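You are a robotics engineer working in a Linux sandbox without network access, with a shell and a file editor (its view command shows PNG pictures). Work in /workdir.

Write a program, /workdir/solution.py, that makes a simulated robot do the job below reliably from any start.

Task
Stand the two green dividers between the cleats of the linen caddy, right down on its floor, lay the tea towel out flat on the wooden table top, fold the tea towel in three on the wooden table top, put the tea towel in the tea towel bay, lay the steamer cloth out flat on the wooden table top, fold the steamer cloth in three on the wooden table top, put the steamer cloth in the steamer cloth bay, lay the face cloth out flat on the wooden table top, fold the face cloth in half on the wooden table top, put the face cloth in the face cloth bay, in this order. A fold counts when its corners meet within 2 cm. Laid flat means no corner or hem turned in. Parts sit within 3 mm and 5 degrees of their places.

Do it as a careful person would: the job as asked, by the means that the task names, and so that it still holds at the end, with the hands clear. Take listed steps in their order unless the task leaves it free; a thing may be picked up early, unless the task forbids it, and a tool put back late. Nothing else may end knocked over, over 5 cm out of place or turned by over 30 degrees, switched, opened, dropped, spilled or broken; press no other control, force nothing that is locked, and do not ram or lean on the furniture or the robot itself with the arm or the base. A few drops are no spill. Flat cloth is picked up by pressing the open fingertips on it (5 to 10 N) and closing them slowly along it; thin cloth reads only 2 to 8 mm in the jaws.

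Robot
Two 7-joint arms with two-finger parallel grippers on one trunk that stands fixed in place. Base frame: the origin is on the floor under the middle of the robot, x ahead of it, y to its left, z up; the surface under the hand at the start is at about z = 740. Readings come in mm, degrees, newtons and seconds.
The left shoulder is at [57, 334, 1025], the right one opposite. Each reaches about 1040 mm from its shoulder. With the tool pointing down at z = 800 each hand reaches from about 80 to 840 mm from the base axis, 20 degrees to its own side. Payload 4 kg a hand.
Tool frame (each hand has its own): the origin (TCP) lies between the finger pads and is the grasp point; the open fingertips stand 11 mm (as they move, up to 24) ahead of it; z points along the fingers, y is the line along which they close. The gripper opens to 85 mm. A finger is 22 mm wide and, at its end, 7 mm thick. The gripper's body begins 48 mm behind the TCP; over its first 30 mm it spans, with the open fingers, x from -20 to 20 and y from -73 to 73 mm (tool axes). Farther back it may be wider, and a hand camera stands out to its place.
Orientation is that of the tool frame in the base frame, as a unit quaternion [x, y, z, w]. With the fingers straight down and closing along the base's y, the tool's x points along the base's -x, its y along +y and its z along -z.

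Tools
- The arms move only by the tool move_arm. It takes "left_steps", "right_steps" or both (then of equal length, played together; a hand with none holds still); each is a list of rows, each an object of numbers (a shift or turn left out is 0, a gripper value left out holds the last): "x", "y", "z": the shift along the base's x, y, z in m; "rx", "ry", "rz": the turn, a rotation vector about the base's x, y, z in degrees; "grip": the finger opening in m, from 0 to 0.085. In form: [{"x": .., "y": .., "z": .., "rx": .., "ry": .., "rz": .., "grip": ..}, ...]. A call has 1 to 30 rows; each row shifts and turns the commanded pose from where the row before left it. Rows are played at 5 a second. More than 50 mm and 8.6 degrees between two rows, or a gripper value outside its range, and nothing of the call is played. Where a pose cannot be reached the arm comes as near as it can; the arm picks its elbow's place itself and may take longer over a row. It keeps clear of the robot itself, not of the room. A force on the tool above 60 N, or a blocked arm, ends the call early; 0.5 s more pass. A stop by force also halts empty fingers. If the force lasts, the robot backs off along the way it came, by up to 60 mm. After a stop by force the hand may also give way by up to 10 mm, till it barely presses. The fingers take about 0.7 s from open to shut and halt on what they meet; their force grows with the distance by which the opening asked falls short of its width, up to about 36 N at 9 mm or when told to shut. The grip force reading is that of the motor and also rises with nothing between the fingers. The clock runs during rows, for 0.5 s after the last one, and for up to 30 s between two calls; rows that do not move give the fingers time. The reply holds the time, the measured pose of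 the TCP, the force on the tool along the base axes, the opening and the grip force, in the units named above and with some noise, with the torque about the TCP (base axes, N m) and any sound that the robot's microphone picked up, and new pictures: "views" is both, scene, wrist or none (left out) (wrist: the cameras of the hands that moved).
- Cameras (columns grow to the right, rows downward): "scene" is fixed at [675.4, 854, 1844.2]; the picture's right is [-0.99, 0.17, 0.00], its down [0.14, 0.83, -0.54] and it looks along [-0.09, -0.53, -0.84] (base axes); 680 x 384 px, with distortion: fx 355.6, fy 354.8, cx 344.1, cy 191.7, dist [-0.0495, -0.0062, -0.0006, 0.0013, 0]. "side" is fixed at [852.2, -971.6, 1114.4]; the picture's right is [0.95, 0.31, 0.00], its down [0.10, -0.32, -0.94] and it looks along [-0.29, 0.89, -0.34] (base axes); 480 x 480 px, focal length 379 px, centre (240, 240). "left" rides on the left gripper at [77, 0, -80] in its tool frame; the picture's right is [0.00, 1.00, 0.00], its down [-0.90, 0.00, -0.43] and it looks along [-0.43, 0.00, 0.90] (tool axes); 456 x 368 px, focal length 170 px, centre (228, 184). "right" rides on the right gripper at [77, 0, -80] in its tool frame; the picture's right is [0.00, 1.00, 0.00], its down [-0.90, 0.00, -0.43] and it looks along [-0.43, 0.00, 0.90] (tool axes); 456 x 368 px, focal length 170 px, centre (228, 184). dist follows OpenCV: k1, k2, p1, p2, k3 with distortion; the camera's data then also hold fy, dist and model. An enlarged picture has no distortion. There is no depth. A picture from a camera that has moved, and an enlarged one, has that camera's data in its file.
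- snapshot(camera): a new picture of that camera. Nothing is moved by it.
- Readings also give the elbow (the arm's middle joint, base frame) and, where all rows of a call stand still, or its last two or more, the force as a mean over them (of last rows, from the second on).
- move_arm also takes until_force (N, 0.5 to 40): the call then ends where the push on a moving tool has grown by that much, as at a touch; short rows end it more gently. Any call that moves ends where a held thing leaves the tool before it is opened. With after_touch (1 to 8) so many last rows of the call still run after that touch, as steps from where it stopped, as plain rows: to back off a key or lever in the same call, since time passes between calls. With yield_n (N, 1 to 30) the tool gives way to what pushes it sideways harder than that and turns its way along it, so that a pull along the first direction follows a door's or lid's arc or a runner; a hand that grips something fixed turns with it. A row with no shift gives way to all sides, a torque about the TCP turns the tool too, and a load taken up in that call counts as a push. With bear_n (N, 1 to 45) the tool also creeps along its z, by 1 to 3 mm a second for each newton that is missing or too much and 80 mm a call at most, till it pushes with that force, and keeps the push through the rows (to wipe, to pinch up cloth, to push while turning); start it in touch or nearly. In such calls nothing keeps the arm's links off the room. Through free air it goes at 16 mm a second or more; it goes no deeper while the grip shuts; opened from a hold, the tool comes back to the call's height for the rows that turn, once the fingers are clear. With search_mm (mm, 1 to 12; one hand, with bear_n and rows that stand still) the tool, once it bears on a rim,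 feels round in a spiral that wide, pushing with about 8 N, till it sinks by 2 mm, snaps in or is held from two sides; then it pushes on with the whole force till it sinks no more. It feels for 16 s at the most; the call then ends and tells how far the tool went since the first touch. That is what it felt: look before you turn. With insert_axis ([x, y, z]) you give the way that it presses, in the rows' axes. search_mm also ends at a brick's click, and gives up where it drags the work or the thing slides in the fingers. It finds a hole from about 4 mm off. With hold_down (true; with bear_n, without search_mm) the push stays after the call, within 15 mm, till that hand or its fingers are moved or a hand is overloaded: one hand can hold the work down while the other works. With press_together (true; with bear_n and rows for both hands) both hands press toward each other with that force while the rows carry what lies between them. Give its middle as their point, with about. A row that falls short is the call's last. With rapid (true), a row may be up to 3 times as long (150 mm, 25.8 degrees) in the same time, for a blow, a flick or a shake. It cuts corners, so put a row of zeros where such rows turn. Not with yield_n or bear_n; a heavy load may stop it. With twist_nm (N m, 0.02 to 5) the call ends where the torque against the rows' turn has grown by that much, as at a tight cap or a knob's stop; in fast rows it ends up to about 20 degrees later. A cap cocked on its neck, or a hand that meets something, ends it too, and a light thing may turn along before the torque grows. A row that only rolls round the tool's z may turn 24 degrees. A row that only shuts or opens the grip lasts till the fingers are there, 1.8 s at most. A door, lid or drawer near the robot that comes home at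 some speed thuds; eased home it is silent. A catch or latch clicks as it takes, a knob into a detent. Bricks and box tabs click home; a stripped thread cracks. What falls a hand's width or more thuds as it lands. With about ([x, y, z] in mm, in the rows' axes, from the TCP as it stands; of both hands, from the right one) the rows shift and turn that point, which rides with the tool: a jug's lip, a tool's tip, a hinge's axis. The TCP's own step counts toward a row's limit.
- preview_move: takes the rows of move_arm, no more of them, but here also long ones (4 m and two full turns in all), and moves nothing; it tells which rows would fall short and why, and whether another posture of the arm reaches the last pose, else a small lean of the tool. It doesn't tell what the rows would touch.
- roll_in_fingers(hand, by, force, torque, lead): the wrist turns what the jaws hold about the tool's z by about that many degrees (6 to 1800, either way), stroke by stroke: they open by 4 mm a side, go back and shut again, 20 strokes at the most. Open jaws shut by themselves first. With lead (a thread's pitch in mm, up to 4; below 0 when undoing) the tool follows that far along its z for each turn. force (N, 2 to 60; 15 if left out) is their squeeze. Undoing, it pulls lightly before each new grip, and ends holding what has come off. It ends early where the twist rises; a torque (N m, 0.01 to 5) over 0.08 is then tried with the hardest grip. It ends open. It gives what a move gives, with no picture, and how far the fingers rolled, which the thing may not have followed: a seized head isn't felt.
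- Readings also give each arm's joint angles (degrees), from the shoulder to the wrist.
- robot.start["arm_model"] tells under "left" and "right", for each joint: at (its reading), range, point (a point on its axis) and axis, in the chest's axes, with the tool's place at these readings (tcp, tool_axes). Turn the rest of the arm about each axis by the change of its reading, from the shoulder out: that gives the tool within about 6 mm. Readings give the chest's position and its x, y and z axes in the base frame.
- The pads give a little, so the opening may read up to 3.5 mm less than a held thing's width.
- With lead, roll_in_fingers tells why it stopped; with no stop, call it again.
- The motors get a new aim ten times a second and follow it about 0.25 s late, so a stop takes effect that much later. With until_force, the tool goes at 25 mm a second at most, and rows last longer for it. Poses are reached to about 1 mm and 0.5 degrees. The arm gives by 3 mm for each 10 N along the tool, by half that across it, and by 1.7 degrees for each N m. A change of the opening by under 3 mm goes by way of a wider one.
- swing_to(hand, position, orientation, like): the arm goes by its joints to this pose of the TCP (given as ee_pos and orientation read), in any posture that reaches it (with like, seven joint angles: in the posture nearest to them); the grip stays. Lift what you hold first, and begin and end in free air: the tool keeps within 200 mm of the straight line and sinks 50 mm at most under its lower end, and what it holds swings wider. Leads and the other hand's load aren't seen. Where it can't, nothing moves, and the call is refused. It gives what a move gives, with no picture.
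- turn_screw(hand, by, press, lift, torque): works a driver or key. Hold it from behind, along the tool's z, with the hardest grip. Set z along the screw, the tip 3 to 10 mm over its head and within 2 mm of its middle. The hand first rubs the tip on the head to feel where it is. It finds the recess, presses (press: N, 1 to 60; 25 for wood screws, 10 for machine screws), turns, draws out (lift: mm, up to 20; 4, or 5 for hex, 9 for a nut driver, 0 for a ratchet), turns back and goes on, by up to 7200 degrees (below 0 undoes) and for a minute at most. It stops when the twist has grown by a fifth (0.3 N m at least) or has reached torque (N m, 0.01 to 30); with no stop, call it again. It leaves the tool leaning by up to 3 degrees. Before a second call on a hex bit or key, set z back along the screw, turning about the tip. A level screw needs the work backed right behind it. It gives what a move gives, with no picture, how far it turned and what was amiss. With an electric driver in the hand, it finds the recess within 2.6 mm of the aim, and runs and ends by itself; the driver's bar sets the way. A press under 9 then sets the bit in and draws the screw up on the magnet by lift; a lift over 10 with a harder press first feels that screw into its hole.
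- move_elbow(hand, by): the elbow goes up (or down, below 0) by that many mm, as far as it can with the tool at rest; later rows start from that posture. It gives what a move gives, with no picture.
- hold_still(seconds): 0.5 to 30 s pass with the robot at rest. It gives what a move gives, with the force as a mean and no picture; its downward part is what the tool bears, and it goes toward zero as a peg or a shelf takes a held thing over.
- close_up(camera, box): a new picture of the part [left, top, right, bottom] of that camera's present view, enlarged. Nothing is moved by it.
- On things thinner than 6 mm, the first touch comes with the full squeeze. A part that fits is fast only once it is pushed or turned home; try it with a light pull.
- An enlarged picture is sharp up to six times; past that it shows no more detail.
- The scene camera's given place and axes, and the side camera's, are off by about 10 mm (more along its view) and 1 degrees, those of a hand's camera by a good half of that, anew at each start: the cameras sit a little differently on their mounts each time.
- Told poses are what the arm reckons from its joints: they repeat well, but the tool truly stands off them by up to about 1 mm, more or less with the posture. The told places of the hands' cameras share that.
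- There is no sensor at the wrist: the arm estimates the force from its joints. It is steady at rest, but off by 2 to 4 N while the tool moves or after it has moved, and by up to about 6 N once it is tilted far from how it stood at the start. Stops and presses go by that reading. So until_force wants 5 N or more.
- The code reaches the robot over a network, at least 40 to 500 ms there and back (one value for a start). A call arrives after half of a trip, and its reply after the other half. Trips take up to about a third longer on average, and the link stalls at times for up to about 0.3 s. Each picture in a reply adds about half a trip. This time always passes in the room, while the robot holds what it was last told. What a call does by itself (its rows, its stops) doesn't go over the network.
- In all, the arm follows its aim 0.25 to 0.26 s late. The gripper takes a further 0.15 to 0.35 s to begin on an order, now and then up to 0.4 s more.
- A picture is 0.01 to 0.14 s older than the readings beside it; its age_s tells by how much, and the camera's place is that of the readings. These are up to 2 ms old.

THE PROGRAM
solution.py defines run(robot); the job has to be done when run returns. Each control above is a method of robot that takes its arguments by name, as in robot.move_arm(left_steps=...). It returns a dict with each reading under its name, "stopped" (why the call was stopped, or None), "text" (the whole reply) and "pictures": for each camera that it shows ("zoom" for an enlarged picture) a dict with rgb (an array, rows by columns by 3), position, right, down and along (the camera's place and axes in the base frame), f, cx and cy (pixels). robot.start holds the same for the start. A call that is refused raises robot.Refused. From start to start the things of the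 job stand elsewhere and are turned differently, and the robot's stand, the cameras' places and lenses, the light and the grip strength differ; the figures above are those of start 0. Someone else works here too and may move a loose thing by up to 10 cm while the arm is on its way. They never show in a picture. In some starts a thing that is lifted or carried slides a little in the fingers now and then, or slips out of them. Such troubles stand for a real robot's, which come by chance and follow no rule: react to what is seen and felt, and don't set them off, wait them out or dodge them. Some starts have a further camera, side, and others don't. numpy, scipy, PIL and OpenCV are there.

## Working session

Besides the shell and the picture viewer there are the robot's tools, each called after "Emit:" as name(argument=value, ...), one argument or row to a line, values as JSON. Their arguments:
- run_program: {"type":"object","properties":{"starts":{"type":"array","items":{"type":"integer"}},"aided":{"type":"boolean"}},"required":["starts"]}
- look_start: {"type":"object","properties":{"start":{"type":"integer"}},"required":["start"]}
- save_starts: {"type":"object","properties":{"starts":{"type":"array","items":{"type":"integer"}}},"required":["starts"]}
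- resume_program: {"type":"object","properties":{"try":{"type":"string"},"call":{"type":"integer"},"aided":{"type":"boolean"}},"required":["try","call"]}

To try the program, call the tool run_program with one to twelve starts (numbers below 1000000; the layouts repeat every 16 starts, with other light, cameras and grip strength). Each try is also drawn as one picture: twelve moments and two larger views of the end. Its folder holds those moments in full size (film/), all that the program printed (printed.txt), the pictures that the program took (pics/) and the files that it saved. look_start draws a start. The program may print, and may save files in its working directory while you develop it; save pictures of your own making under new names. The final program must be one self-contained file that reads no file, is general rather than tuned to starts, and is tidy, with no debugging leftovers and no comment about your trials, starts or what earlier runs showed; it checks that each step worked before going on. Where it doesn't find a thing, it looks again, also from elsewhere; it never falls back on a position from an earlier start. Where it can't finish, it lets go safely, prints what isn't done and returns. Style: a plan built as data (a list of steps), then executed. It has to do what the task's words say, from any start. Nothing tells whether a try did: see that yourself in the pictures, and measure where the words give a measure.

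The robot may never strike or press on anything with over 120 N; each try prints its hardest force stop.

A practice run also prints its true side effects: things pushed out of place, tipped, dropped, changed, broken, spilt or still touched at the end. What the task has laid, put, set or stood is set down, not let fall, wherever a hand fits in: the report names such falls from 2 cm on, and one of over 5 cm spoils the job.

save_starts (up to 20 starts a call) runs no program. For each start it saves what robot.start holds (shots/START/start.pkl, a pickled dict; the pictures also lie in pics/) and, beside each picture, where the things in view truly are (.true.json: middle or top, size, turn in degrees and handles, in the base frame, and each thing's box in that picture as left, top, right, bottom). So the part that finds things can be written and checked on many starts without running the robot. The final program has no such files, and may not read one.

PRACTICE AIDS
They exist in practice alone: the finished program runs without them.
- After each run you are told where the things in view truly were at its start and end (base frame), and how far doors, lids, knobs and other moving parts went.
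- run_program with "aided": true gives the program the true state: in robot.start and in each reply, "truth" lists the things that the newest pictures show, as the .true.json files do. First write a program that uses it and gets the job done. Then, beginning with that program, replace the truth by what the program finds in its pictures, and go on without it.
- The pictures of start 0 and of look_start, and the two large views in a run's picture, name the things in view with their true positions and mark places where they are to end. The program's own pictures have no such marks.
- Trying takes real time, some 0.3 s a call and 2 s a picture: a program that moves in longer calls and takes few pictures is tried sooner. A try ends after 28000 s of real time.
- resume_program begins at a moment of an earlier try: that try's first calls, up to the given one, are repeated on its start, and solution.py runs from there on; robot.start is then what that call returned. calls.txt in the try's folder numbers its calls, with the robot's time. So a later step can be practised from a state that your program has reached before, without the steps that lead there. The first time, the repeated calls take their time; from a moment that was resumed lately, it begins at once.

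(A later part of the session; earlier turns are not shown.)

```bash
cd /workdir && cat dev/p2_view.py dev/p3_bench.py
```

```text
# ---------------------------------------------------------------- pictures

HAND_OUTLINE = [(0.0, 0.66), (0.42, 0.66), (0.28, 0.42), (0.26, 0.12), (0.56, 0.12), (0.92, 0.42), (1.6, 0.62), (1.6, 1.3), (0.0, 1.3)]

WOOD, PINE, GREEN, BLUE, PINK, GREY = range(6)
COLOURS = np.array([(0.29, -0.24, 0.0), (0.13, -0.42, 0.10), (-0.33, -0.30, -0.08),
                    (-0.28, 0.25, 0.0), (0.38, 0.09, 0.08), (0.01, -0.01, 0.14)], np.float32)


def disc(radius):
    return cv2.getStructuringElement(cv2.MORPH_ELLIPSE, (2 * round(radius) + 1,) * 2)


def morph(mask, operation, radius):
    return cv2.morphologyEx(mask.astype(np.uint8), operation, disc(radius)) > 0


def blobs(mask):
    """The connected parts of a mask, largest first."""
    _, labels, stats, _ = cv2.connectedComponentsWithStats(mask.astype(np.uint8))
    return (labels == 1 + k for k in np.argsort(-stats[1:, cv2.CC_STAT_AREA]))


def nearest(values, centres):
    return np.argmin([((values - centre) ** 2).sum(-1) for centre in centres], 0)


class Box(namedtuple("Box", "centre angle size")):
    """A rectangle on the table; its first size runs along the heading angle."""

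    def point(self, local):
        along = bearing(self.angle)
        return self.centre + np.asarray(local, float) @ [along, across(along)]

    def local(self, xy):
        along = bearing(self.angle)
        return (xy - self.centre) @ np.transpose([along, across(along)])

    def holds(self, xy, margin=0.0):
        return np.all(np.abs(self.local(xy)) < np.array(self.size) / 2 + margin, axis=-1)

    def corners(self, margin=0.0):
        return self.point(np.array([(-1, -1), (1, -1), (1, 1), (-1, 1)]) * (np.array(self.size) / 2 + margin))


class View:
    """One picture with the geometry of its hand camera; mount is the correction of the camera's told place."""

    def __init__(self, picture, mount, opening=85.0):
        self.picture, self.opening = picture, opening
        told = Rotation.from_matrix(np.transpose([picture[k] for k in ("right", "down", "along")]))
        self.axes = (told * Rotation.from_rotvec(mount[3:], degrees=True)).as_matrix()
        self.eye = picture["position"] + told.apply(mount[:3])
        self.focal = picture["f"]
        self.centre = np.array([picture["cx"], picture["cy"]]) - 0.5

    def pixels(self, points):
        local = (np.asarray(points, float) - self.eye) @ self.axes
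        return local[..., :2] / np.maximum(local[..., 2:], 1.0) * self.focal + self.centre

    def on_level(self, pixels, z):
        slopes = (np.asarray(pixels, float) - self.centre) / self.focal
        rays = np.concatenate([slopes, np.ones_like(slopes[..., :1])], -1) @ self.axes.T
        return (self.eye + rays * (z - self.eye[2]) / rays[..., 2:])[..., :2]

    def clear_part(self):
        """The pixels that the hand's own fingers do not cover."""
        clear = np.ones(self.picture["rgb"].shape[:2], np.uint8)
        outline = np.array(HAND_OUTLINE if self.opening > 80 else [(0.0, 0.08), (0.56, 0.08), *HAND_OUTLINE[5:]])
        for side in (1, -1):
            cv2.fillPoly(clear, [np.int32(outline * (side, 1) * self.focal + self.centre)], 0)
        return cv2.erode(clear, disc(1), borderValue=0)


class Plan:
    """A view redrawn as a map of one level: rows run along x, columns along y."""

    def __init__(self, view, low, high, z, cell=1.0):
        self.view, self.low, self.z, self.cell = view, np.array(low, float), z, cell
        xs, ys = (np.arange(a, b, cell) for a, b in zip(low, high))
        grid = np.stack(np.broadcast_arrays(xs[:, None], ys[None, :], z), -1)
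        where = view.pixels(grid).astype(np.float32)
        self.rgb = cv2.remap(view.picture["rgb"], where, None, cv2.INTER_CUBIC)
        self.seen = cv2.remap(view.clear_part(), where, None, cv2.INTER_NEAREST) > 0

    def xy(self, cells):
        """Base-frame places of (column, row) cells."""
        return self.low + np.asarray(cells, float)[..., ::-1] * self.cell

    def cells(self, xy):
        return ((np.asarray(xy, float) - self.low) / self.cell)[..., ::-1]

    def places(self, mask):
        return self.xy(np.argwhere(mask)[:, ::-1])

    def inside(self, polygon):
        return cv2.fillPoly(np.zeros(self.seen.shape, np.uint8), [np.int32(np.round(self.cells(polygon)))], 1) > 0

    def sample(self, image, xy):
        return cv2.remap(image.astype(np.float32), self.cells(xy).astype(np.float32), None, cv2.INTER_LINEAR)

    @cached_property
    def classes(self):
        """The nearest of COLOURS for each cell, -1 where unseen; the colours adapt to the light of this picture."""
        logs = np.log(cv2.GaussianBlur(self.rgb.astype(np.float32), (0, 0), 0.8) + 4)
        colour = np.stack([logs[..., 0] - logs[..., 1], logs[..., 2] - logs[..., 1], 0.25 * (logs.mean(-1) - 4.6)], -1)
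        sample, centres = colour[self.seen][::17], COLOURS.copy()
        for _ in range(3):
            labels = nearest(sample, centres)
            for k in range(len(centres)):
                if (labels == k).sum() * self.cell ** 2 > 300:
                    centres[k] = COLOURS[k] + np.clip(np.median(sample[labels == k], 0) - COLOURS[k], -0.09, 0.09)
        return np.where(self.seen, nearest(colour, centres), -1)

    def fit(self, image, box, patches, reaches):
        """Shift and turn a box until its patches (middle, size) frame bright parts of the image; also tells the share that fits."""
        points, normals = [], []
        for (middle, size), axis, side in itertools.product(patches, (0, 1), (-1, 1)):
            normal = side * np.eye(2)[axis]
            for share in np.linspace(-0.35, 0.35, 9):
                points.append(middle + (normal / 2 + share * np.eye(2)[1 - axis]) * size)
                normals.append(normal)
        points, normals = np.array(points), np.array(normals)
        terms = np.c_[normals, np.radians(points[:, 0] * normals[:, 1] - points[:, 1] * normals[:, 0]), np.abs(normals)]
        for reach in reaches:
            steps = np.arange(-reach, reach + 0.1, 0.5)
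            profiles = self.sample(cv2.GaussianBlur(image.astype(np.float32), (0, 0), 1.0), box.point(points[:, None] + steps[:, None] * normals[:, None]))
            fall = -np.gradient(profiles, axis=1)
            weights = np.maximum(fall - 0.6 * fall.max(1, keepdims=True), 0) + 1e-9
            offsets = weights @ steps / weights.sum(1)
            result = least_squares(lambda change: terms @ change - offsets, np.zeros(5), loss="soft_l1", f_scale=0.5)
            box = box._replace(centre=box.point(result.x[:2]), angle=box.angle + result.x[2])
        return box, float(np.mean(np.abs(result.fun) < 1.2) * (np.abs(result.x[3:]).max() < 4.5))

    def grain(self):
        grey = np.log(self.rgb.astype(np.float32).sum(-1) + 30)
        return cv2.GaussianBlur(grey, (0, 0), 1.0) - cv2.GaussianBlur(grey, (0, 0), 5.0)


def grain_matches(one, other, surface, search):
    """Places in two plans of equal extent at which the same patch of wood grain shows."""
    half = 20
    grains = [p.grain() for p in (one, other)]
    bare = [cv2.erode(np.uint8(morph(np.isin(p.classes, surface), cv2.MORPH_CLOSE, 2)), np.ones((2 * half + 15,) * 2), borderValue=0) for p in (one, other)]
    room = half + search
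    pairs = []
    for r, c in itertools.product(*(range(room, n - room, half) for n in one.seen.shape)):
        if bare[0][r, c] and bare[1][r, c]:
            fit = cv2.matchTemplate(grains[1][r - room:r + room, c - room:c + room], grains[0][r - half:r + half, c - half:c + half], cv2.TM_CCOEFF_NORMED)
            _, best, _, (u, v) = cv2.minMaxLoc(fit)
            if best > 0.5 and 0 < u < 2 * search and 0 < v < 2 * search:
                peak = [(a - b) / (2 * (a + b - 2 * best) - 1e-9) for a, b in (fit[v, [u - 1, u + 1]], fit[[v - 1, v + 1], u])]
                pairs.append([(c, r), (c + u - search + peak[0], r + v - search + peak[1])])
    return one.xy(np.reshape(pairs, (-1, 2, 2)) - 0.5)


def camera_mount(pictures, low, high, z, surface):
    """The correction of a hand camera's place that makes the table look the same in all these pictures."""
    mount = np.zeros(6)
    for search in (22, 4):
        plans = [Plan(View(p, mount), low, high, z, 1.3) for p in pictures]
        links = []
        for pair in itertools.combinations(range(len(plans)), 2):
            places = grain_matches(plans[pair[0]], plans[pair[1]], surface, search)
            links.append([(k, plans[k].view.pixels(np.insert(places[:, side], 2, z, 1))) for side, k in enumerate(pair)])

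        def misfit(trial):
            views = [View(p, trial) for p in pictures]
            gaps = [views[i].on_level(a, z) - views[j].on_level(b, z) for (i, a), (j, b) in links]
            return np.r_[np.concatenate(gaps).ravel(), trial / (6, 6, 6, 0.7, 0.7, 0.7)]

        for scale in (5.0, 1.0):
            mount = least_squares(misfit, mount, loss="cauchy", f_scale=scale, x_scale=(6, 6, 6, 1, 1, 1)).x
    if (np.abs(misfit(mount)) < 1).sum() < 120:
        raise Trouble("too little of the table shows to true the hand camera on it")
    return mount


# ---------------------------------------------------------------- the table and the caddy

CADDY_SIZE, CADDY_FLOOR, CADDY_RIM, CLEAT_HEIGHT = (481.0, 316.0), 6.0, 45.0, 33.0
DIVIDER_TOP, DIVIDER_HEIGHT = np.array([298.0, 12.0]), 43.0
SLOTS = {"far": 68.5, "near": -61.5}
Marks = namedtuple("Marks", "colour height patches")
LABELS = Marks(GREY, CADDY_FLOOR, [(np.array([along, 0.0]), np.array([32.0, 150.0])) for along in (-149.3, 3.6, 153.1)])
SEATED_DIVIDERS = Marks(GREEN, CADDY_FLOOR + DIVIDER_HEIGHT, [(np.array([along, 0.0]), DIVIDER_TOP[::-1]) for along in SLOTS.values()])
ROOM = ((130.0, -620.0), (1100.0, 1020.0))
COUNTER_CORNER = (40.0, 265.0)
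CAMERA = (77.0, 0.0, -80.0)


def find_table(plans):
    """The near right and far left corners of the wooden top in plans of equal extent."""
    wood = np.sum([p.classes == WOOD for p in plans], 0) > 0.5 * np.sum([p.seen for p in plans], 0)
    top = next(blobs(morph(wood, cv2.MORPH_OPEN, 4)), None)
    if top is None or top.sum() * plans[0].cell ** 2 < 1e5:
        raise Trouble("no wooden table top in view")
    rows, columns = (np.flatnonzero(top.sum(axis) * plans[0].cell > 70) for axis in (1, 0))
    return plans[0].xy((columns[0], rows[0])), plans[0].xy((columns[-1], rows[-1]))


def find_caddy(view, z, marks):
    """The caddy, placed by the white labels on its floor or by the dividers in it; None if they do not show."""
    plan = Plan(view, *ROOM, z + marks.height, 3.0)
    marked = np.float32(plan.classes == marks.colour)
    ground = np.float32(plan.classes == PINE if marks is LABELS else plan.seen & (plan.classes != marks.colour))
    best = (0.0, None)
    for angle in range(-18, 19, 2):
        inner, border = np.zeros((2, 151, 151), np.float32)
        for middle, size in marks.patches:
            patch = Box(turned(middle, angle), angle, size)
            for stencil, margin in ((inner, 0), (border, 15)):
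                cv2.fillPoly(stencil, [np.int32(patch.corners(margin)[:, ::-1] / plan.cell + 75.5)], 1)
        border -= inner
        score = cv2.filter2D(marked, -1, inner / inner.sum()) * cv2.filter2D(ground, -1, border / border.sum())
        _, peak, _, cell = cv2.minMaxLoc(score)
        if peak > best[0]:
            best = (peak, Box(plan.xy(cell), angle, CADDY_SIZE))
    if best[0] < (0.25 if marks is LABELS else 0.45):
        return None
    plan = Plan(view, best[1].centre - 240, best[1].centre + 240, z + marks.height, 0.8)
    if marks is LABELS:
        caddy, share = plan.fit(plan.rgb[..., 2], best[1], marks.patches, (7, 4, 3))
        return caddy if share > 0.55 else None
    return plan.fit(plan.classes == GREEN, best[1], marks.patches, (14, 12))[0]


class Bench:
    """Knows the table and the caddy, and takes the hands and their cameras about over them."""

    def __init__(self, robot):
        self.robot = robot
        self.arms = Arms(robot)
        self.mount = {hand: np.zeros(6) for hand in HANDS}
        self.z = 740.0
        self.low, self.high = np.array(ROOM)
        self.caddy = None
        self.last_lay = {}
        self.places, self.creases = {}, {}
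        self.misses, self.doubted = [], np.zeros(2)

    def stances(self, hand, tips, yaw, grip=None, level=False):
        """The poses with the fingertips here, the most upright first; level keeps both tips equally high."""
        axis = at(across(bearing(yaw if level else self.arms.azimuth(hand, tips))), 0)
        for lean in sorted(range(-32, 33 if tips[2] < self.z + 60 else 57, 4), key=abs):
            rot = Rotation.from_rotvec(-lean * axis, degrees=True) * tool(yaw)
            pose = Pose(tips + 11 * abs(math.sin(math.radians(lean))) * UP - TIP * rot.apply(UP), rot, grip)
            if self.arms.slack(hand, pose) > 0 and self.clear(pose):
                yield pose

    def stance(self, hand, tips, yaw, grip=None, level=False):
        return next(self.stances(hand, tips, yaw, grip, level), None)

    def within_reach(self, hand, pose):
        """The pose itself, or one that leans enough to put the fingertips in the same place."""
        return pose if self.arms.slack(hand, pose) > -8 else self.stance(hand, tips_of(pose), yaw_of(pose), pose.grip) or pose

    def clear(self, pose):
        """Whether the hand's body stays off the table and off the counter at the table's near left corner."""
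        (x, y, z), radius = balls(pose)[2:].T, HAND_BALLS[2:, 3]
        at_counter = (x - radius < self.low[0] + COUNTER_CORNER[0]) & (y + radius > self.high[1] - COUNTER_CORNER[1])
        return not np.any(at_counter & (z - radius < self.z + 260) | (z - radius < self.z + 15))

    def on_table(self, xy, margin):
        """Whether a place is on the table and this far from the caddy."""
        return bool(np.all((self.low + 4 < xy) & (xy < self.high - 4))) and not self.caddy.holds(xy, margin)

    def approach(self, hand, goal, height):
        """Waypoints from where the hand is, not lower than this height on the way, to the goal."""
        start = self.arms.aim[hand]
        height = min(height, max(start.pos[2], goal.pos[2]) + length((goal.pos - start.pos)[:2]) / 2)
        first = self.within_reach(hand, raised(start, max(height - start.pos[2], 0)))
        last = self.within_reach(hand, raised(goal, max(height - goal.pos[2], 0), goal.grip))
        twists = [wrap(yaw_of(p) - self.arms.azimuth(hand, p.pos)) for p in (start, goal)]
        middle = between(first, last, 0.5)
        if abs(twists[0] - twists[1]) > 140 or self.arms.slack(hand, middle) < 0:
            tips = tips_of(middle)
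            middle = self.stance(hand, tips, self.arms.azimuth(hand, tips) + np.mean(twists)) or middle
        return [start, first, middle._replace(grip=goal.grip), last, goal]

    def travel(self, goals, height=120.0):
        """Take hands through free air to these poses, together or in turn so that they keep apart."""
        routes = {hand: self.approach(hand, goal, self.z + height) for hand, goal in goals.items()}
        for order in ([list(goals)], [[h] for h in goals], [[h] for h in reversed(goals)]):
            now, gaps = dict(self.arms.aim), []
            for group in order:
                gaps.append(self.arms.path_gap({h: routes[h] if h in group else [now[h]] * 5 for h in HANDS}))
                now.update({h: goals[h] for h in group})
            if min(gaps) > min(0.0, self.arms.gap(self.arms.aim) - 1):
                for group in order:
                    self.arms.go({hand: routes[hand][1:] for hand in group})
                return
        if all(length(self.arms.aim[h].pos - self.rest(h).pos) < 10 for h in HANDS):
            raise Trouble("the hands would meet")
        self.arms.go({hand: self.approach(hand, self.rest(hand), self.z + height)[1:] for hand in HANDS})
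        self.travel(goals, height)

    def rest(self, hand):
        """A pose in which the hand is out of the other's way."""
        side = self.caddy.centre[1] + (-20 if hand == "right" else 680)
        return Pose(np.array([self.caddy.centre[0] - 40, side, self.z + 230]), tool(0, 10))

    def camera_over(self, hand, xy, height, yaw=0.0, pitch=5.0):
        """A pose with the hand's camera this high over a place, or as near to it as the arm reaches."""
        outward = bearing(self.arms.azimuth(hand, xy))
        for nudge, lean in itertools.product((0, -40, 40, -80, 80, -140, 140, -220), (0, 7, -7, 14, 21, 28)):
            rot = Rotation.from_rotvec(-lean * at(across(outward), 0), degrees=True) * tool(yaw, pitch)
            pose = Pose(at(xy + nudge * outward, self.z + height) - rot.apply(CAMERA), rot, 85.0)
            if self.arms.slack(hand, pose) > 0 and self.clear(pose):
                return pose
        raise Trouble("no place to look from")

    def view(self, hand, around=None):
        """A new picture of the hand's camera, enlarged to these points if any are given."""
        if around is None:
            return View(self.robot.snapshot(camera=hand)["pictures"][hand], self.mount[hand], self.arms.opening(hand))
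        pose = self.arms.measured(hand)
        slopes = (around - pose.pos - pose.rot.apply(CAMERA)) @ pose.rot.apply([(0, 1, 0), (-0.9, 0, -0.43), (-0.43, 0, 0.9)]).T
        pixels = slopes[:, :2] / slopes[:, 2:] * 170 + (228, 184)
        half = min(max(np.ptp(pixels, axis=0) / (456, 368)) / 2 + 0.02, 0.5) * np.array([456, 368])
        middle = np.clip((pixels.min(0) + pixels.max(0)) / 2, half, (456, 368) - half)
        box = [round(v) for v in (*(middle - half), *(middle + half))]
        return View(self.robot.close_up(camera=hand, box=box)["pictures"]["zoom"], self.mount[hand])

    def survey(self):
        """Find the table and the caddy, and true each hand camera on pictures from several sides."""
        starts = {"left": (520, 400), "right": (520, -250)}
        for hand in HANDS:
            self.arms.swing(hand, Pose(at(starts[hand], self.z + 390), tool(0, 18)))
        views = {hand: [self.view(hand)] for hand in HANDS}
        self.low, self.high = find_table([Plan(views[h][0], *ROOM, self.z, 4.0) for h in HANDS])
        self.caddy = find_caddy(views["right"][0], self.z, LABELS)
        if self.caddy is None:
            self.search_caddy(LABELS)
        centres = {"left": self.caddy.centre + (20, 640), "right": self.caddy.centre}
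        for offset, height, yaw, pitch in (((20, 60), 330, 75, 15), ((-90, 0), 300, 0, 25), ((70, -60), 310, -75, 15)):
            self.travel({hand: self.camera_over(hand, centres[hand] + offset, height, yaw, pitch) for hand in HANDS})
            for hand in HANDS:
                views[hand].append(self.view(hand))
        self.feel_table(Plan(views["left"][2], self.low, self.high, self.z, 4.0))
        floor = self.caddy.corners(20)
        areas = {"left": ((self.low[0], floor[:, 1].max()), self.high, self.z, (WOOD,)),
                 "right": (floor.min(0), floor.max(0), self.z + CADDY_FLOOR, (PINE, GREY))}
        for hand in HANDS:
            self.mount[hand] = camera_mount([v.picture for v in views[hand]], *areas[hand])
        self.low, self.high = find_table([Plan(View(v.picture, self.mount[h]), *ROOM, self.z, 4.0) for h in HANDS for v in views[h]])

    def feel_table(self, plan):
        """Touch a bare spot of the table to learn its height."""
        room = cv2.distanceTransform(np.pad(np.uint8(plan.classes == WOOD), 1), cv2.DIST_L2, 3)[1:-1, 1:-1] * plan.cell
        spots = plan.places(room > min(70, 0.8 * room.max()))
        spot = spots[np.argmin(np.linalg.norm(spots - self.arms.aim["left"].pos[:2], axis=1))]
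        above = self.stance("left", at(spot, self.z + 22), yaw_of(self.arms.aim["left"]), 0.0)
        self.travel({"left": above})
        if self.arms.move({"left": raised(above, -50)}, 25, until_force=7):
            raise Trouble("the table is not where it seemed")
        self.z = tips_of(self.arms.measured("left"))[2]
        self.arms.go({"left": raised(above, 150)})

    def search_caddy(self, marks):
        """Look for the caddy with the right hand, from more than one place if need be; gives the view that shows it."""
        first = self.caddy.centre if self.caddy else np.array([560.0, -200.0])
        for offset, height, yaw in (((0, 0), 340, 90), ((0, 0), 450, 0), ((0, 120), 480, 0), ((0, -120), 480, 0)):
            self.travel({"right": self.camera_over("right", first + offset, height, yaw, 8)})
            view = self.view("right")
            caddy = find_caddy(view, self.z, marks)
            if caddy:
                self.caddy = caddy
                return view
        raise Trouble("the caddy is not to be found")

    def free_hands(self):
        """Set down whatever is still held, and lift the hands."""
        for hand in HANDS:
            now = self.arms.aim[hand]
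            if self.arms.holds(hand):
                self.arms.move({hand: raised(now, self.z - tips_of(now)[2])}, 25, until_force=8)
                self.arms.move({hand: Pose(grip=30.0)})
            now = self.arms.aim[hand]
            if tips_of(now)[2] < self.z + 60:
                self.arms.move({hand: self.within_reach(hand, raised(now, 70))}, 120)
```

```bash
cd /workdir && cat dev/p4_dividers.py dev/p5_shape.py
```

```text
# ---------------------------------------------------------------- dividers

def loose_dividers(bench, view):
    """The tops of the green bars that stand outside the caddy."""
    plan = Plan(view, (bench.low[0] - 60, bench.caddy.centre[1]), bench.high, bench.z + DIVIDER_HEIGHT, 2.0)
    green = morph(plan.classes == GREEN, cv2.MORPH_OPEN, 1)
    glint = morph(green, cv2.MORPH_DILATE, 5) & (plan.classes == GREY)
    points = plan.places((green | glint) & ~plan.inside(bench.caddy.corners(2)))
    tops = []
    while len(points) > 450 and len(tops) < 3:
        lines = []
        for angle in range(180):
            counts = np.convolve(np.histogram(points @ across(bearing(angle)), np.arange(-1501, 1502, 2))[0], [1, 2, 3, 3, 3, 2, 1], "same")
            lines.append((counts.max(), angle, 2 * counts.argmax() - 1500))
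        _, angle, offset = max(lines)
        line = Box(offset * across(bearing(angle)), angle, DIVIDER_TOP)
        along, aside = line.local(points).T
        filled = np.histogram(along[np.abs(aside) < 5], np.arange(-1502, 1503, 4))[0] > 2
        score = np.convolve(filled, np.r_[[-2] * 3, 0, [1] * 73, 0, [-2] * 3], "same")
        if score.max() > 45:
            tops.append(line._replace(centre=line.point((4 * np.median(np.flatnonzero(score == score.max())) - 1500, 0))))
        points = points[np.abs(aside) > 14]
    return tops


def spot_divider(bench):
    """Bring the right camera straight over a loose divider and measure its top."""
    arms = bench.arms
    lookouts = [Box(bench.caddy.point(p), 0.0, DIVIDER_TOP) for p in ((0, 300), (-40, 480), (120, 330))]
    tops = loose_dividers(bench, bench.view("right"))
    for _ in range(7):
        if not tops and not lookouts:
            break
        aim = tops[0] if tops else lookouts.pop(0)
        azimuth = arms.azimuth("right", aim.centre)
        aim = aim._replace(angle=azimuth + wrap(aim.angle - azimuth, 180))
        bench.travel({"right": bench.camera_over("right", aim.point((50, 0)), 305 if tops else 420, aim.angle, 12)})
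        tops = sorted(loose_dividers(bench, bench.view("right")), key=lambda top: length(top.centre - aim.centre))
        if tops and np.all(np.abs(aim.local(tops[0].centre)) < (30, 8)) and abs(wrap(tops[0].angle - aim.angle, 180)) < 4:
            z, frame = bench.z + DIVIDER_HEIGHT, tops[0].corners(25)
            plan = Plan(bench.view("right", np.insert(frame, 2, z, 1)), frame.min(0), frame.max(0), z, 0.6)
            greenness = np.log((plan.rgb[..., 1] + 4.0) / (plan.rgb[..., 0] + 4.0))
            top, share = plan.fit(greenness, tops[0], [(np.zeros(2), DIVIDER_TOP)], (12, 5, 3))
            if share > 0.6:
                return top._replace(angle=aim.angle + wrap(top.angle - aim.angle, 180))
    raise Trouble("no loose divider is to be found")


def pick_divider(bench):
    """Grip a loose divider by its middle; gives its top as it stood and the pose of the hand on it."""
    arms = bench.arms
    top = spot_divider(bench)
    grasp = bench.stance("right", at(top.centre, bench.z + 24), top.angle, level=True)
    if grasp is None:
        raise Trouble("the divider is out of reach")
    bench.travel({"right": raised(grasp, 30, 26.0)})
    arms.settle("right", raised(grasp, 26))
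    if not still_there(bench, top):
        raise Trouble("the divider has been moved")
    if arms.move({"right": grasp}, 25, until_force=7):
        arms.settle("right", grasp)
        grasp = arms.measured("right")
        arms.move({"right": [Pose(grip=0.0), Pose()]})
    if not 8 < arms.opening("right") < 15:
        arms.go({"right": [Pose(grip=26.0), raised(grasp, 80)]})
        raise Trouble("the fingers missed the divider")
    return top, grasp


def green_share(view, points):
    """How many of these points in space look green, as a share."""
    red, green, _ = cv2.remap(view.picture["rgb"], np.float32(view.pixels([points])), None, cv2.INTER_LINEAR)[0].T + 4.0
    return float(np.mean(green > 1.15 * red))


def still_there(bench, top):
    """Whether the hand that hovers over a divider sees it between the fingers, ending where it was measured."""
    view = bench.view("right")
    bar, beyond = (green_share(view, [at(top.point((along, 0)), bench.z + DIVIDER_HEIGHT) for along in np.linspace(*span, 12)])
                   for span in ((-142, 40), (-174, -161)))
    return bar > 0.8 and beyond < 0.5


def way_into_slot(bench, seat, floor):
    """Poses that feel the held divider in, leaning so that an edge leads: one end to the wall, then its side to the cleats."""
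    lengthwise, sideways = (at(bearing(bench.caddy.angle + turn), 0) for turn in (90, 0))
    options = []
    for side, lean in itertools.product((-1, 1), (20, 14)):
        leaning = pivoted(seat, floor + side * DIVIDER_TOP[1] / 2 * sideways, lengthwise, side * lean)
        slanted = pivoted(leaning, floor + DIVIDER_TOP[0] / 2 * lengthwise, sideways, -2.2)
        steps = [(slanted, -3, -3, 12), (slanted, -3, -3, 0), (slanted, 2, -3, 0), (leaning, 1.6, -3, 2), (leaning, 1.2, -3, -2.5),
                 (leaning, 1.2, 2, -2.5), (seat, 1.2, 1.6, -2.5), (seat, 1.2, 1.6, -8)]
        steps = [shifted(pose, along * lengthwise + side * aside * sideways + (CLEAT_HEIGHT + height) * UP) for pose, along, aside, height in steps]
        options.append((min(bench.arms.slack("right", steps[0]), 10) + lean / 10, steps))
    return max(options, key=lambda option: option[0])[1]


def is_seated(bench, slot):
    """Look at the caddy: whether a divider stands in this slot from wall to wall."""
    view, z = bench.search_caddy(LABELS), bench.z + CADDY_FLOOR + DIVIDER_HEIGHT
    return all(green_share(view, [at(bench.caddy.point((SLOTS[slot] + aside, end * along)), z) for along in range(70, 145, 6) for aside in (-2, 2)]) > 0.4
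               for end in (-1, 1))


def seat_divider(bench, slot):
    """Stand a loose divider between a pair of cleats, down on the caddy's floor."""
    arms = bench.arms
    if is_seated(bench, slot):
        return
    top, grasp = pick_divider(bench)
    turn = Rotation.from_euler("z", bench.caddy.angle + math.copysign(90, top.angle + 30) - top.angle, degrees=True)
    floor = at(bench.caddy.point((SLOTS[slot], 0)), bench.z + CADDY_FLOOR)
    seat = Pose(floor + turn.apply(grasp.pos - at(top.centre, bench.z)), turn * grasp.rot)
    entry, *way = way_into_slot(bench, seat, floor)
    if arms.move({"right": [raised(grasp, 62), raised(entry, 6), entry]}, 200):
        arms.settle("right", entry)
        if arms.move({"right": way[:5]}, 20, until_force=14) and arms.move({"right": way[5:]}, 20, until_force=14):
            arms.move({"right": raised(way[-1], 5 - CLEAT_HEIGHT)}, 20, until_force=14)
    seated = arms.measured("right").pos[2] < seat.pos[2] + 2 and arms.opening("right") > 8
    if not seated and arms.opening("right") > 8:
        upright = raised(way[-1], arms.aim["right"].pos[2] - way[-1].pos[2] + 1)
        arms.move({"right": [upright, raised(seat, 56)]}, 40)
        arms.go({"right": [raised(grasp, 62), raised(grasp, 24)]}, 200)
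        arms.move({"right": raised(grasp, -3)}, 25, until_force=9)
    arms.go({"right": [Pose(grip=30.0), raised(arms.aim["right"], 70)]})
    if not (seated and is_seated(bench, slot)):
        raise Trouble("the divider did not go down between the cleats")


# ---------------------------------------------------------------- seeing cloth

Cloth = namedtuple("Cloth", "name colour length width thickness layers bay bay_width")
TEA_TOWEL = Cloth("tea towel", BLUE, 380.0, 250.0, 2.0, 3, -150.0, 165.0)
STEAMER_CLOTH = Cloth("steamer cloth", GREY, 250.0, 250.0, 2.0, 3, 3.5, 118.0)
FACE_CLOTH = Cloth("face cloth", PINK, 240.0, 240.0, 5.0, 2, 153.5, 158.0)
CLOTHS = (TEA_TOWEL, STEAMER_CLOTH, FACE_CLOTH)

Tip = namedtuple("Tip", "index xy inward angle blunt")


def fabric(plan, cloth):
    """The cells of a plan that show this cloth; the tea towel's white checks are told by the blue beside them."""
    blue = morph(plan.classes == BLUE, cv2.MORPH_OPEN, 1.5 / plan.cell)
    checks = morph(blue, cv2.MORPH_DILATE, 9 / plan.cell) & np.isin(plan.classes, (BLUE, GREY))
    mask = checks if cloth.colour == BLUE else (plan.classes == cloth.colour) & ~checks
    return morph(morph(mask, cv2.MORPH_CLOSE, 1.5 / plan.cell), cv2.MORPH_OPEN, 1 / plan.cell)


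class Shape:
    """The outline of a cloth seen from above, as points a millimetre apart that run counterclockwise."""

    def __init__(self, plan, mask):
        self.plan = plan
        contour = max(cv2.findContours(np.uint8(mask), cv2.RETR_EXTERNAL, cv2.CHAIN_APPROX_NONE)[0], key=len)
        self.mask = cv2.fillPoly(np.zeros(mask.shape, np.uint8), [contour], 1) > 0
        self.area = self.mask.sum() * plan.cell ** 2
        self.centre = plan.places(self.mask).mean(0)
        ring = gaussian_filter1d(plan.xy(contour[:, 0]), 1.0, axis=0, mode="wrap")
        ring = np.vstack([ring, ring[:1]])
        run = np.r_[0, np.cumsum(np.linalg.norm(np.diff(ring, axis=0), axis=1))]
        self.outline = np.transpose([np.interp(np.arange(0, run[-1], 1.0), run, ring[:, k]) for k in (0, 1)])

    def stretch_of(self, first, last):
        return self.outline[np.arange(first, last + 1) % len(self.outline)]

    @cached_property
    def tips(self):
        """The outward bends of the outline; blunt is how far a bend stays behind the meeting point of its two sides."""
        ahead, behind = (np.roll(self.outline, shift, 0) - self.outline for shift in (-14, 14))
        bend = np.degrees(np.arctan2(behind[:, 1] * ahead[:, 0] - behind[:, 0] * ahead[:, 1], (behind * ahead).sum(1))) % 360
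        tips = []
        for k in np.flatnonzero((bend < 150) & (bend == minimum_filter1d(bend, 25, mode="wrap"))):
            sides = [self.stretch_of(k + 5, k + 20), self.stretch_of(k - 20, k - 5)[::-1]]
            ways = [unit(side[8:].mean(0) - side[:8].mean(0)) for side in sides]
            angle = (heading(ways[1]) - heading(ways[0])) % 360
            inward = bearing(heading(ways[0]) + angle / 2)
            off_sides = [across(way) @ (self.outline[k] - side.mean(0)) for way, side in zip(ways, sides)]
            tips.append(Tip(k, self.outline[k], inward, angle, (off_sides[0] - off_sides[1]) / 2))
        return tips

    @cached_property
    def frame(self):
        """The four corners, counterclockwise, at which straight lines along the outline's sides meet."""
        corners = cv2.boxPoints(cv2.minAreaRect(np.float32(self.outline))).astype(float)
        corners = corners[np.argsort([heading(corner - self.centre) for corner in corners])]
        for reach in (25, 8):
            lines = []
            for start, end in zip(corners, np.roll(corners, -1, 0)):
                way = unit(end - start)
                along, aside = ((self.outline - start) @ np.transpose([way, across(way)])).T
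                side = self.outline[(np.abs(aside) < reach) & (along > 12) & (along < length(end - start) - 12)]
                line = cv2.fitLine(np.float32(side), cv2.DIST_L1, 0, 0.01, 0.01).ravel() if len(side) > 30 else np.r_[way, start]
                lines.append(np.r_[across(line[:2]), -across(line[:2]) @ line[2:]])
            meetings = np.cross(np.roll(lines, 1, 0), lines)
            corners = meetings[:, :2] / meetings[:, 2:]
        return corners

    @cached_property
    def sides(self):
        """The length of the frame from each corner to the next."""
        return np.linalg.norm(np.roll(self.frame, -1, 0) - self.frame, axis=1)

    def size_errors(self, long, short):
        """How much longer each side of the frame is than that of a rectangle of this size."""
        return min((self.sides - size for size in ((long, short) * 2, (short, long) * 2)), key=length)

    def nearest_point(self, xy):
        return self.outline[np.argmin(np.linalg.norm(self.outline - xy, axis=1))]

    def depth(self, xy):
        """How far inside the outline each place lies; below 0 outside."""
        inside, outside = (cv2.distanceTransform(np.uint8(mask), cv2.DIST_L2, 5) for mask in (self.mask, ~self.mask))
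        cells = np.clip(np.int32(np.round(self.plan.cells(xy))), 0, np.array(self.mask.shape[::-1]) - 1)
        return (inside - outside)[cells[..., 1], cells[..., 0]] * self.plan.cell


def cloth_on_table(bench, plan, cloth):
    """The largest patch of this cloth in a plan, the caddy left out; None if there is none to speak of."""
    mask = next(blobs(fabric(plan, cloth) & ~plan.inside(bench.caddy.corners(3))), None)
    return Shape(plan, mask) if mask is not None and mask.sum() * plan.cell ** 2 > 4000 else None


def overview(bench, place, height=470.0):
    bench.travel({"left": bench.camera_over("left", place + (45, 0), height), "right": bench.rest("right")})
    return Plan(bench.view("left"), bench.low + 4, bench.high - 4, bench.z, 2.0)


def find_cloth(bench, cloth):
    """Bring the left camera over a cloth and give its shape."""
    lookouts = [bench.caddy.point(p) for p in ((40, 560), (100, 760), (150, 330), (-100, 400))]
    place = bench.places.get(cloth, lookouts[0])
    for _ in range(8):
        shape = cloth_on_table(bench, overview(bench, place), cloth)
        if shape is None and not lookouts:
            break
        if shape is None:
            place = lookouts.pop(0)
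            continue
        low, high = np.maximum(shape.outline.min(0) - 45, bench.low + 4), np.minimum(shape.outline.max(0) + 45, bench.high - 4)
        if length((low + high) / 2 - place) < 75:
            view = bench.view("left", np.insert(Box((low + high) / 2, 0.0, high - low).corners(), 2, bench.z, 1))
            shape = cloth_on_table(bench, Plan(view, low, high, bench.z + cloth.thickness, 0.8), cloth)
            if shape:
                bench.places[cloth] = shape.centre
                return shape
        place = (low + high) / 2
    raise Trouble("the %s is not to be found on the table" % cloth.name)


def bay_of(bench, cloth):
    return Box(bench.caddy.point((cloth.bay, 0)), bench.caddy.angle, (cloth.bay_width, DIVIDER_TOP[0] + 2))


def cloth_in_bay(bench, cloth):
    """Bring the right camera over a cloth's bay and give the shape of what shows of the cloth there, if any."""
    bay = bay_of(bench, cloth)
    bench.travel({"left": bench.rest("left"), "right": bench.camera_over("right", bay.point((0, 35)), 340, bay.angle + 90, 12)})
    frame, z = bay.corners(45), bench.z + CADDY_FLOOR + cloth.layers * cloth.thickness
    plan = Plan(bench.view("right", np.insert(frame, 2, z, 1)), frame.min(0), frame.max(0), z, 0.8)
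    mask = max(itertools.islice(blobs(fabric(plan, cloth)), 4), key=lambda mask: (mask & plan.inside(bay.corners())).sum(), default=None)
    return Shape(plan, mask) if mask is not None and mask.sum() * plan.cell ** 2 > 6000 else None


def has_moved(bench, cloth, shape, hand, rise):
    """Whether the camera of a hand that hovers over a cloth sees it elsewhere; rise is how high the cloth may stand."""
    view = bench.view(hand)
    plan = Plan(view, np.maximum(view.eye[:2] - 190, bench.low + 6), np.minimum(view.eye[:2] + 190, bench.high - 6), shape.plan.z, 2.0)
    wrong = 0
    for mask, sign in ((plan.classes == WOOD, 1), (fabric(plan, cloth) & ~plan.inside(bench.caddy.corners(60)), -1)):
        places = plan.places(mask)
        leeway = 8 + rise * np.linalg.norm(places - view.eye[:2], axis=1) / (view.eye[2] - bench.z - rise)
        wrong += (sign * shape.depth(places) > leeway).sum() * plan.cell ** 2
    return wrong > 500
```

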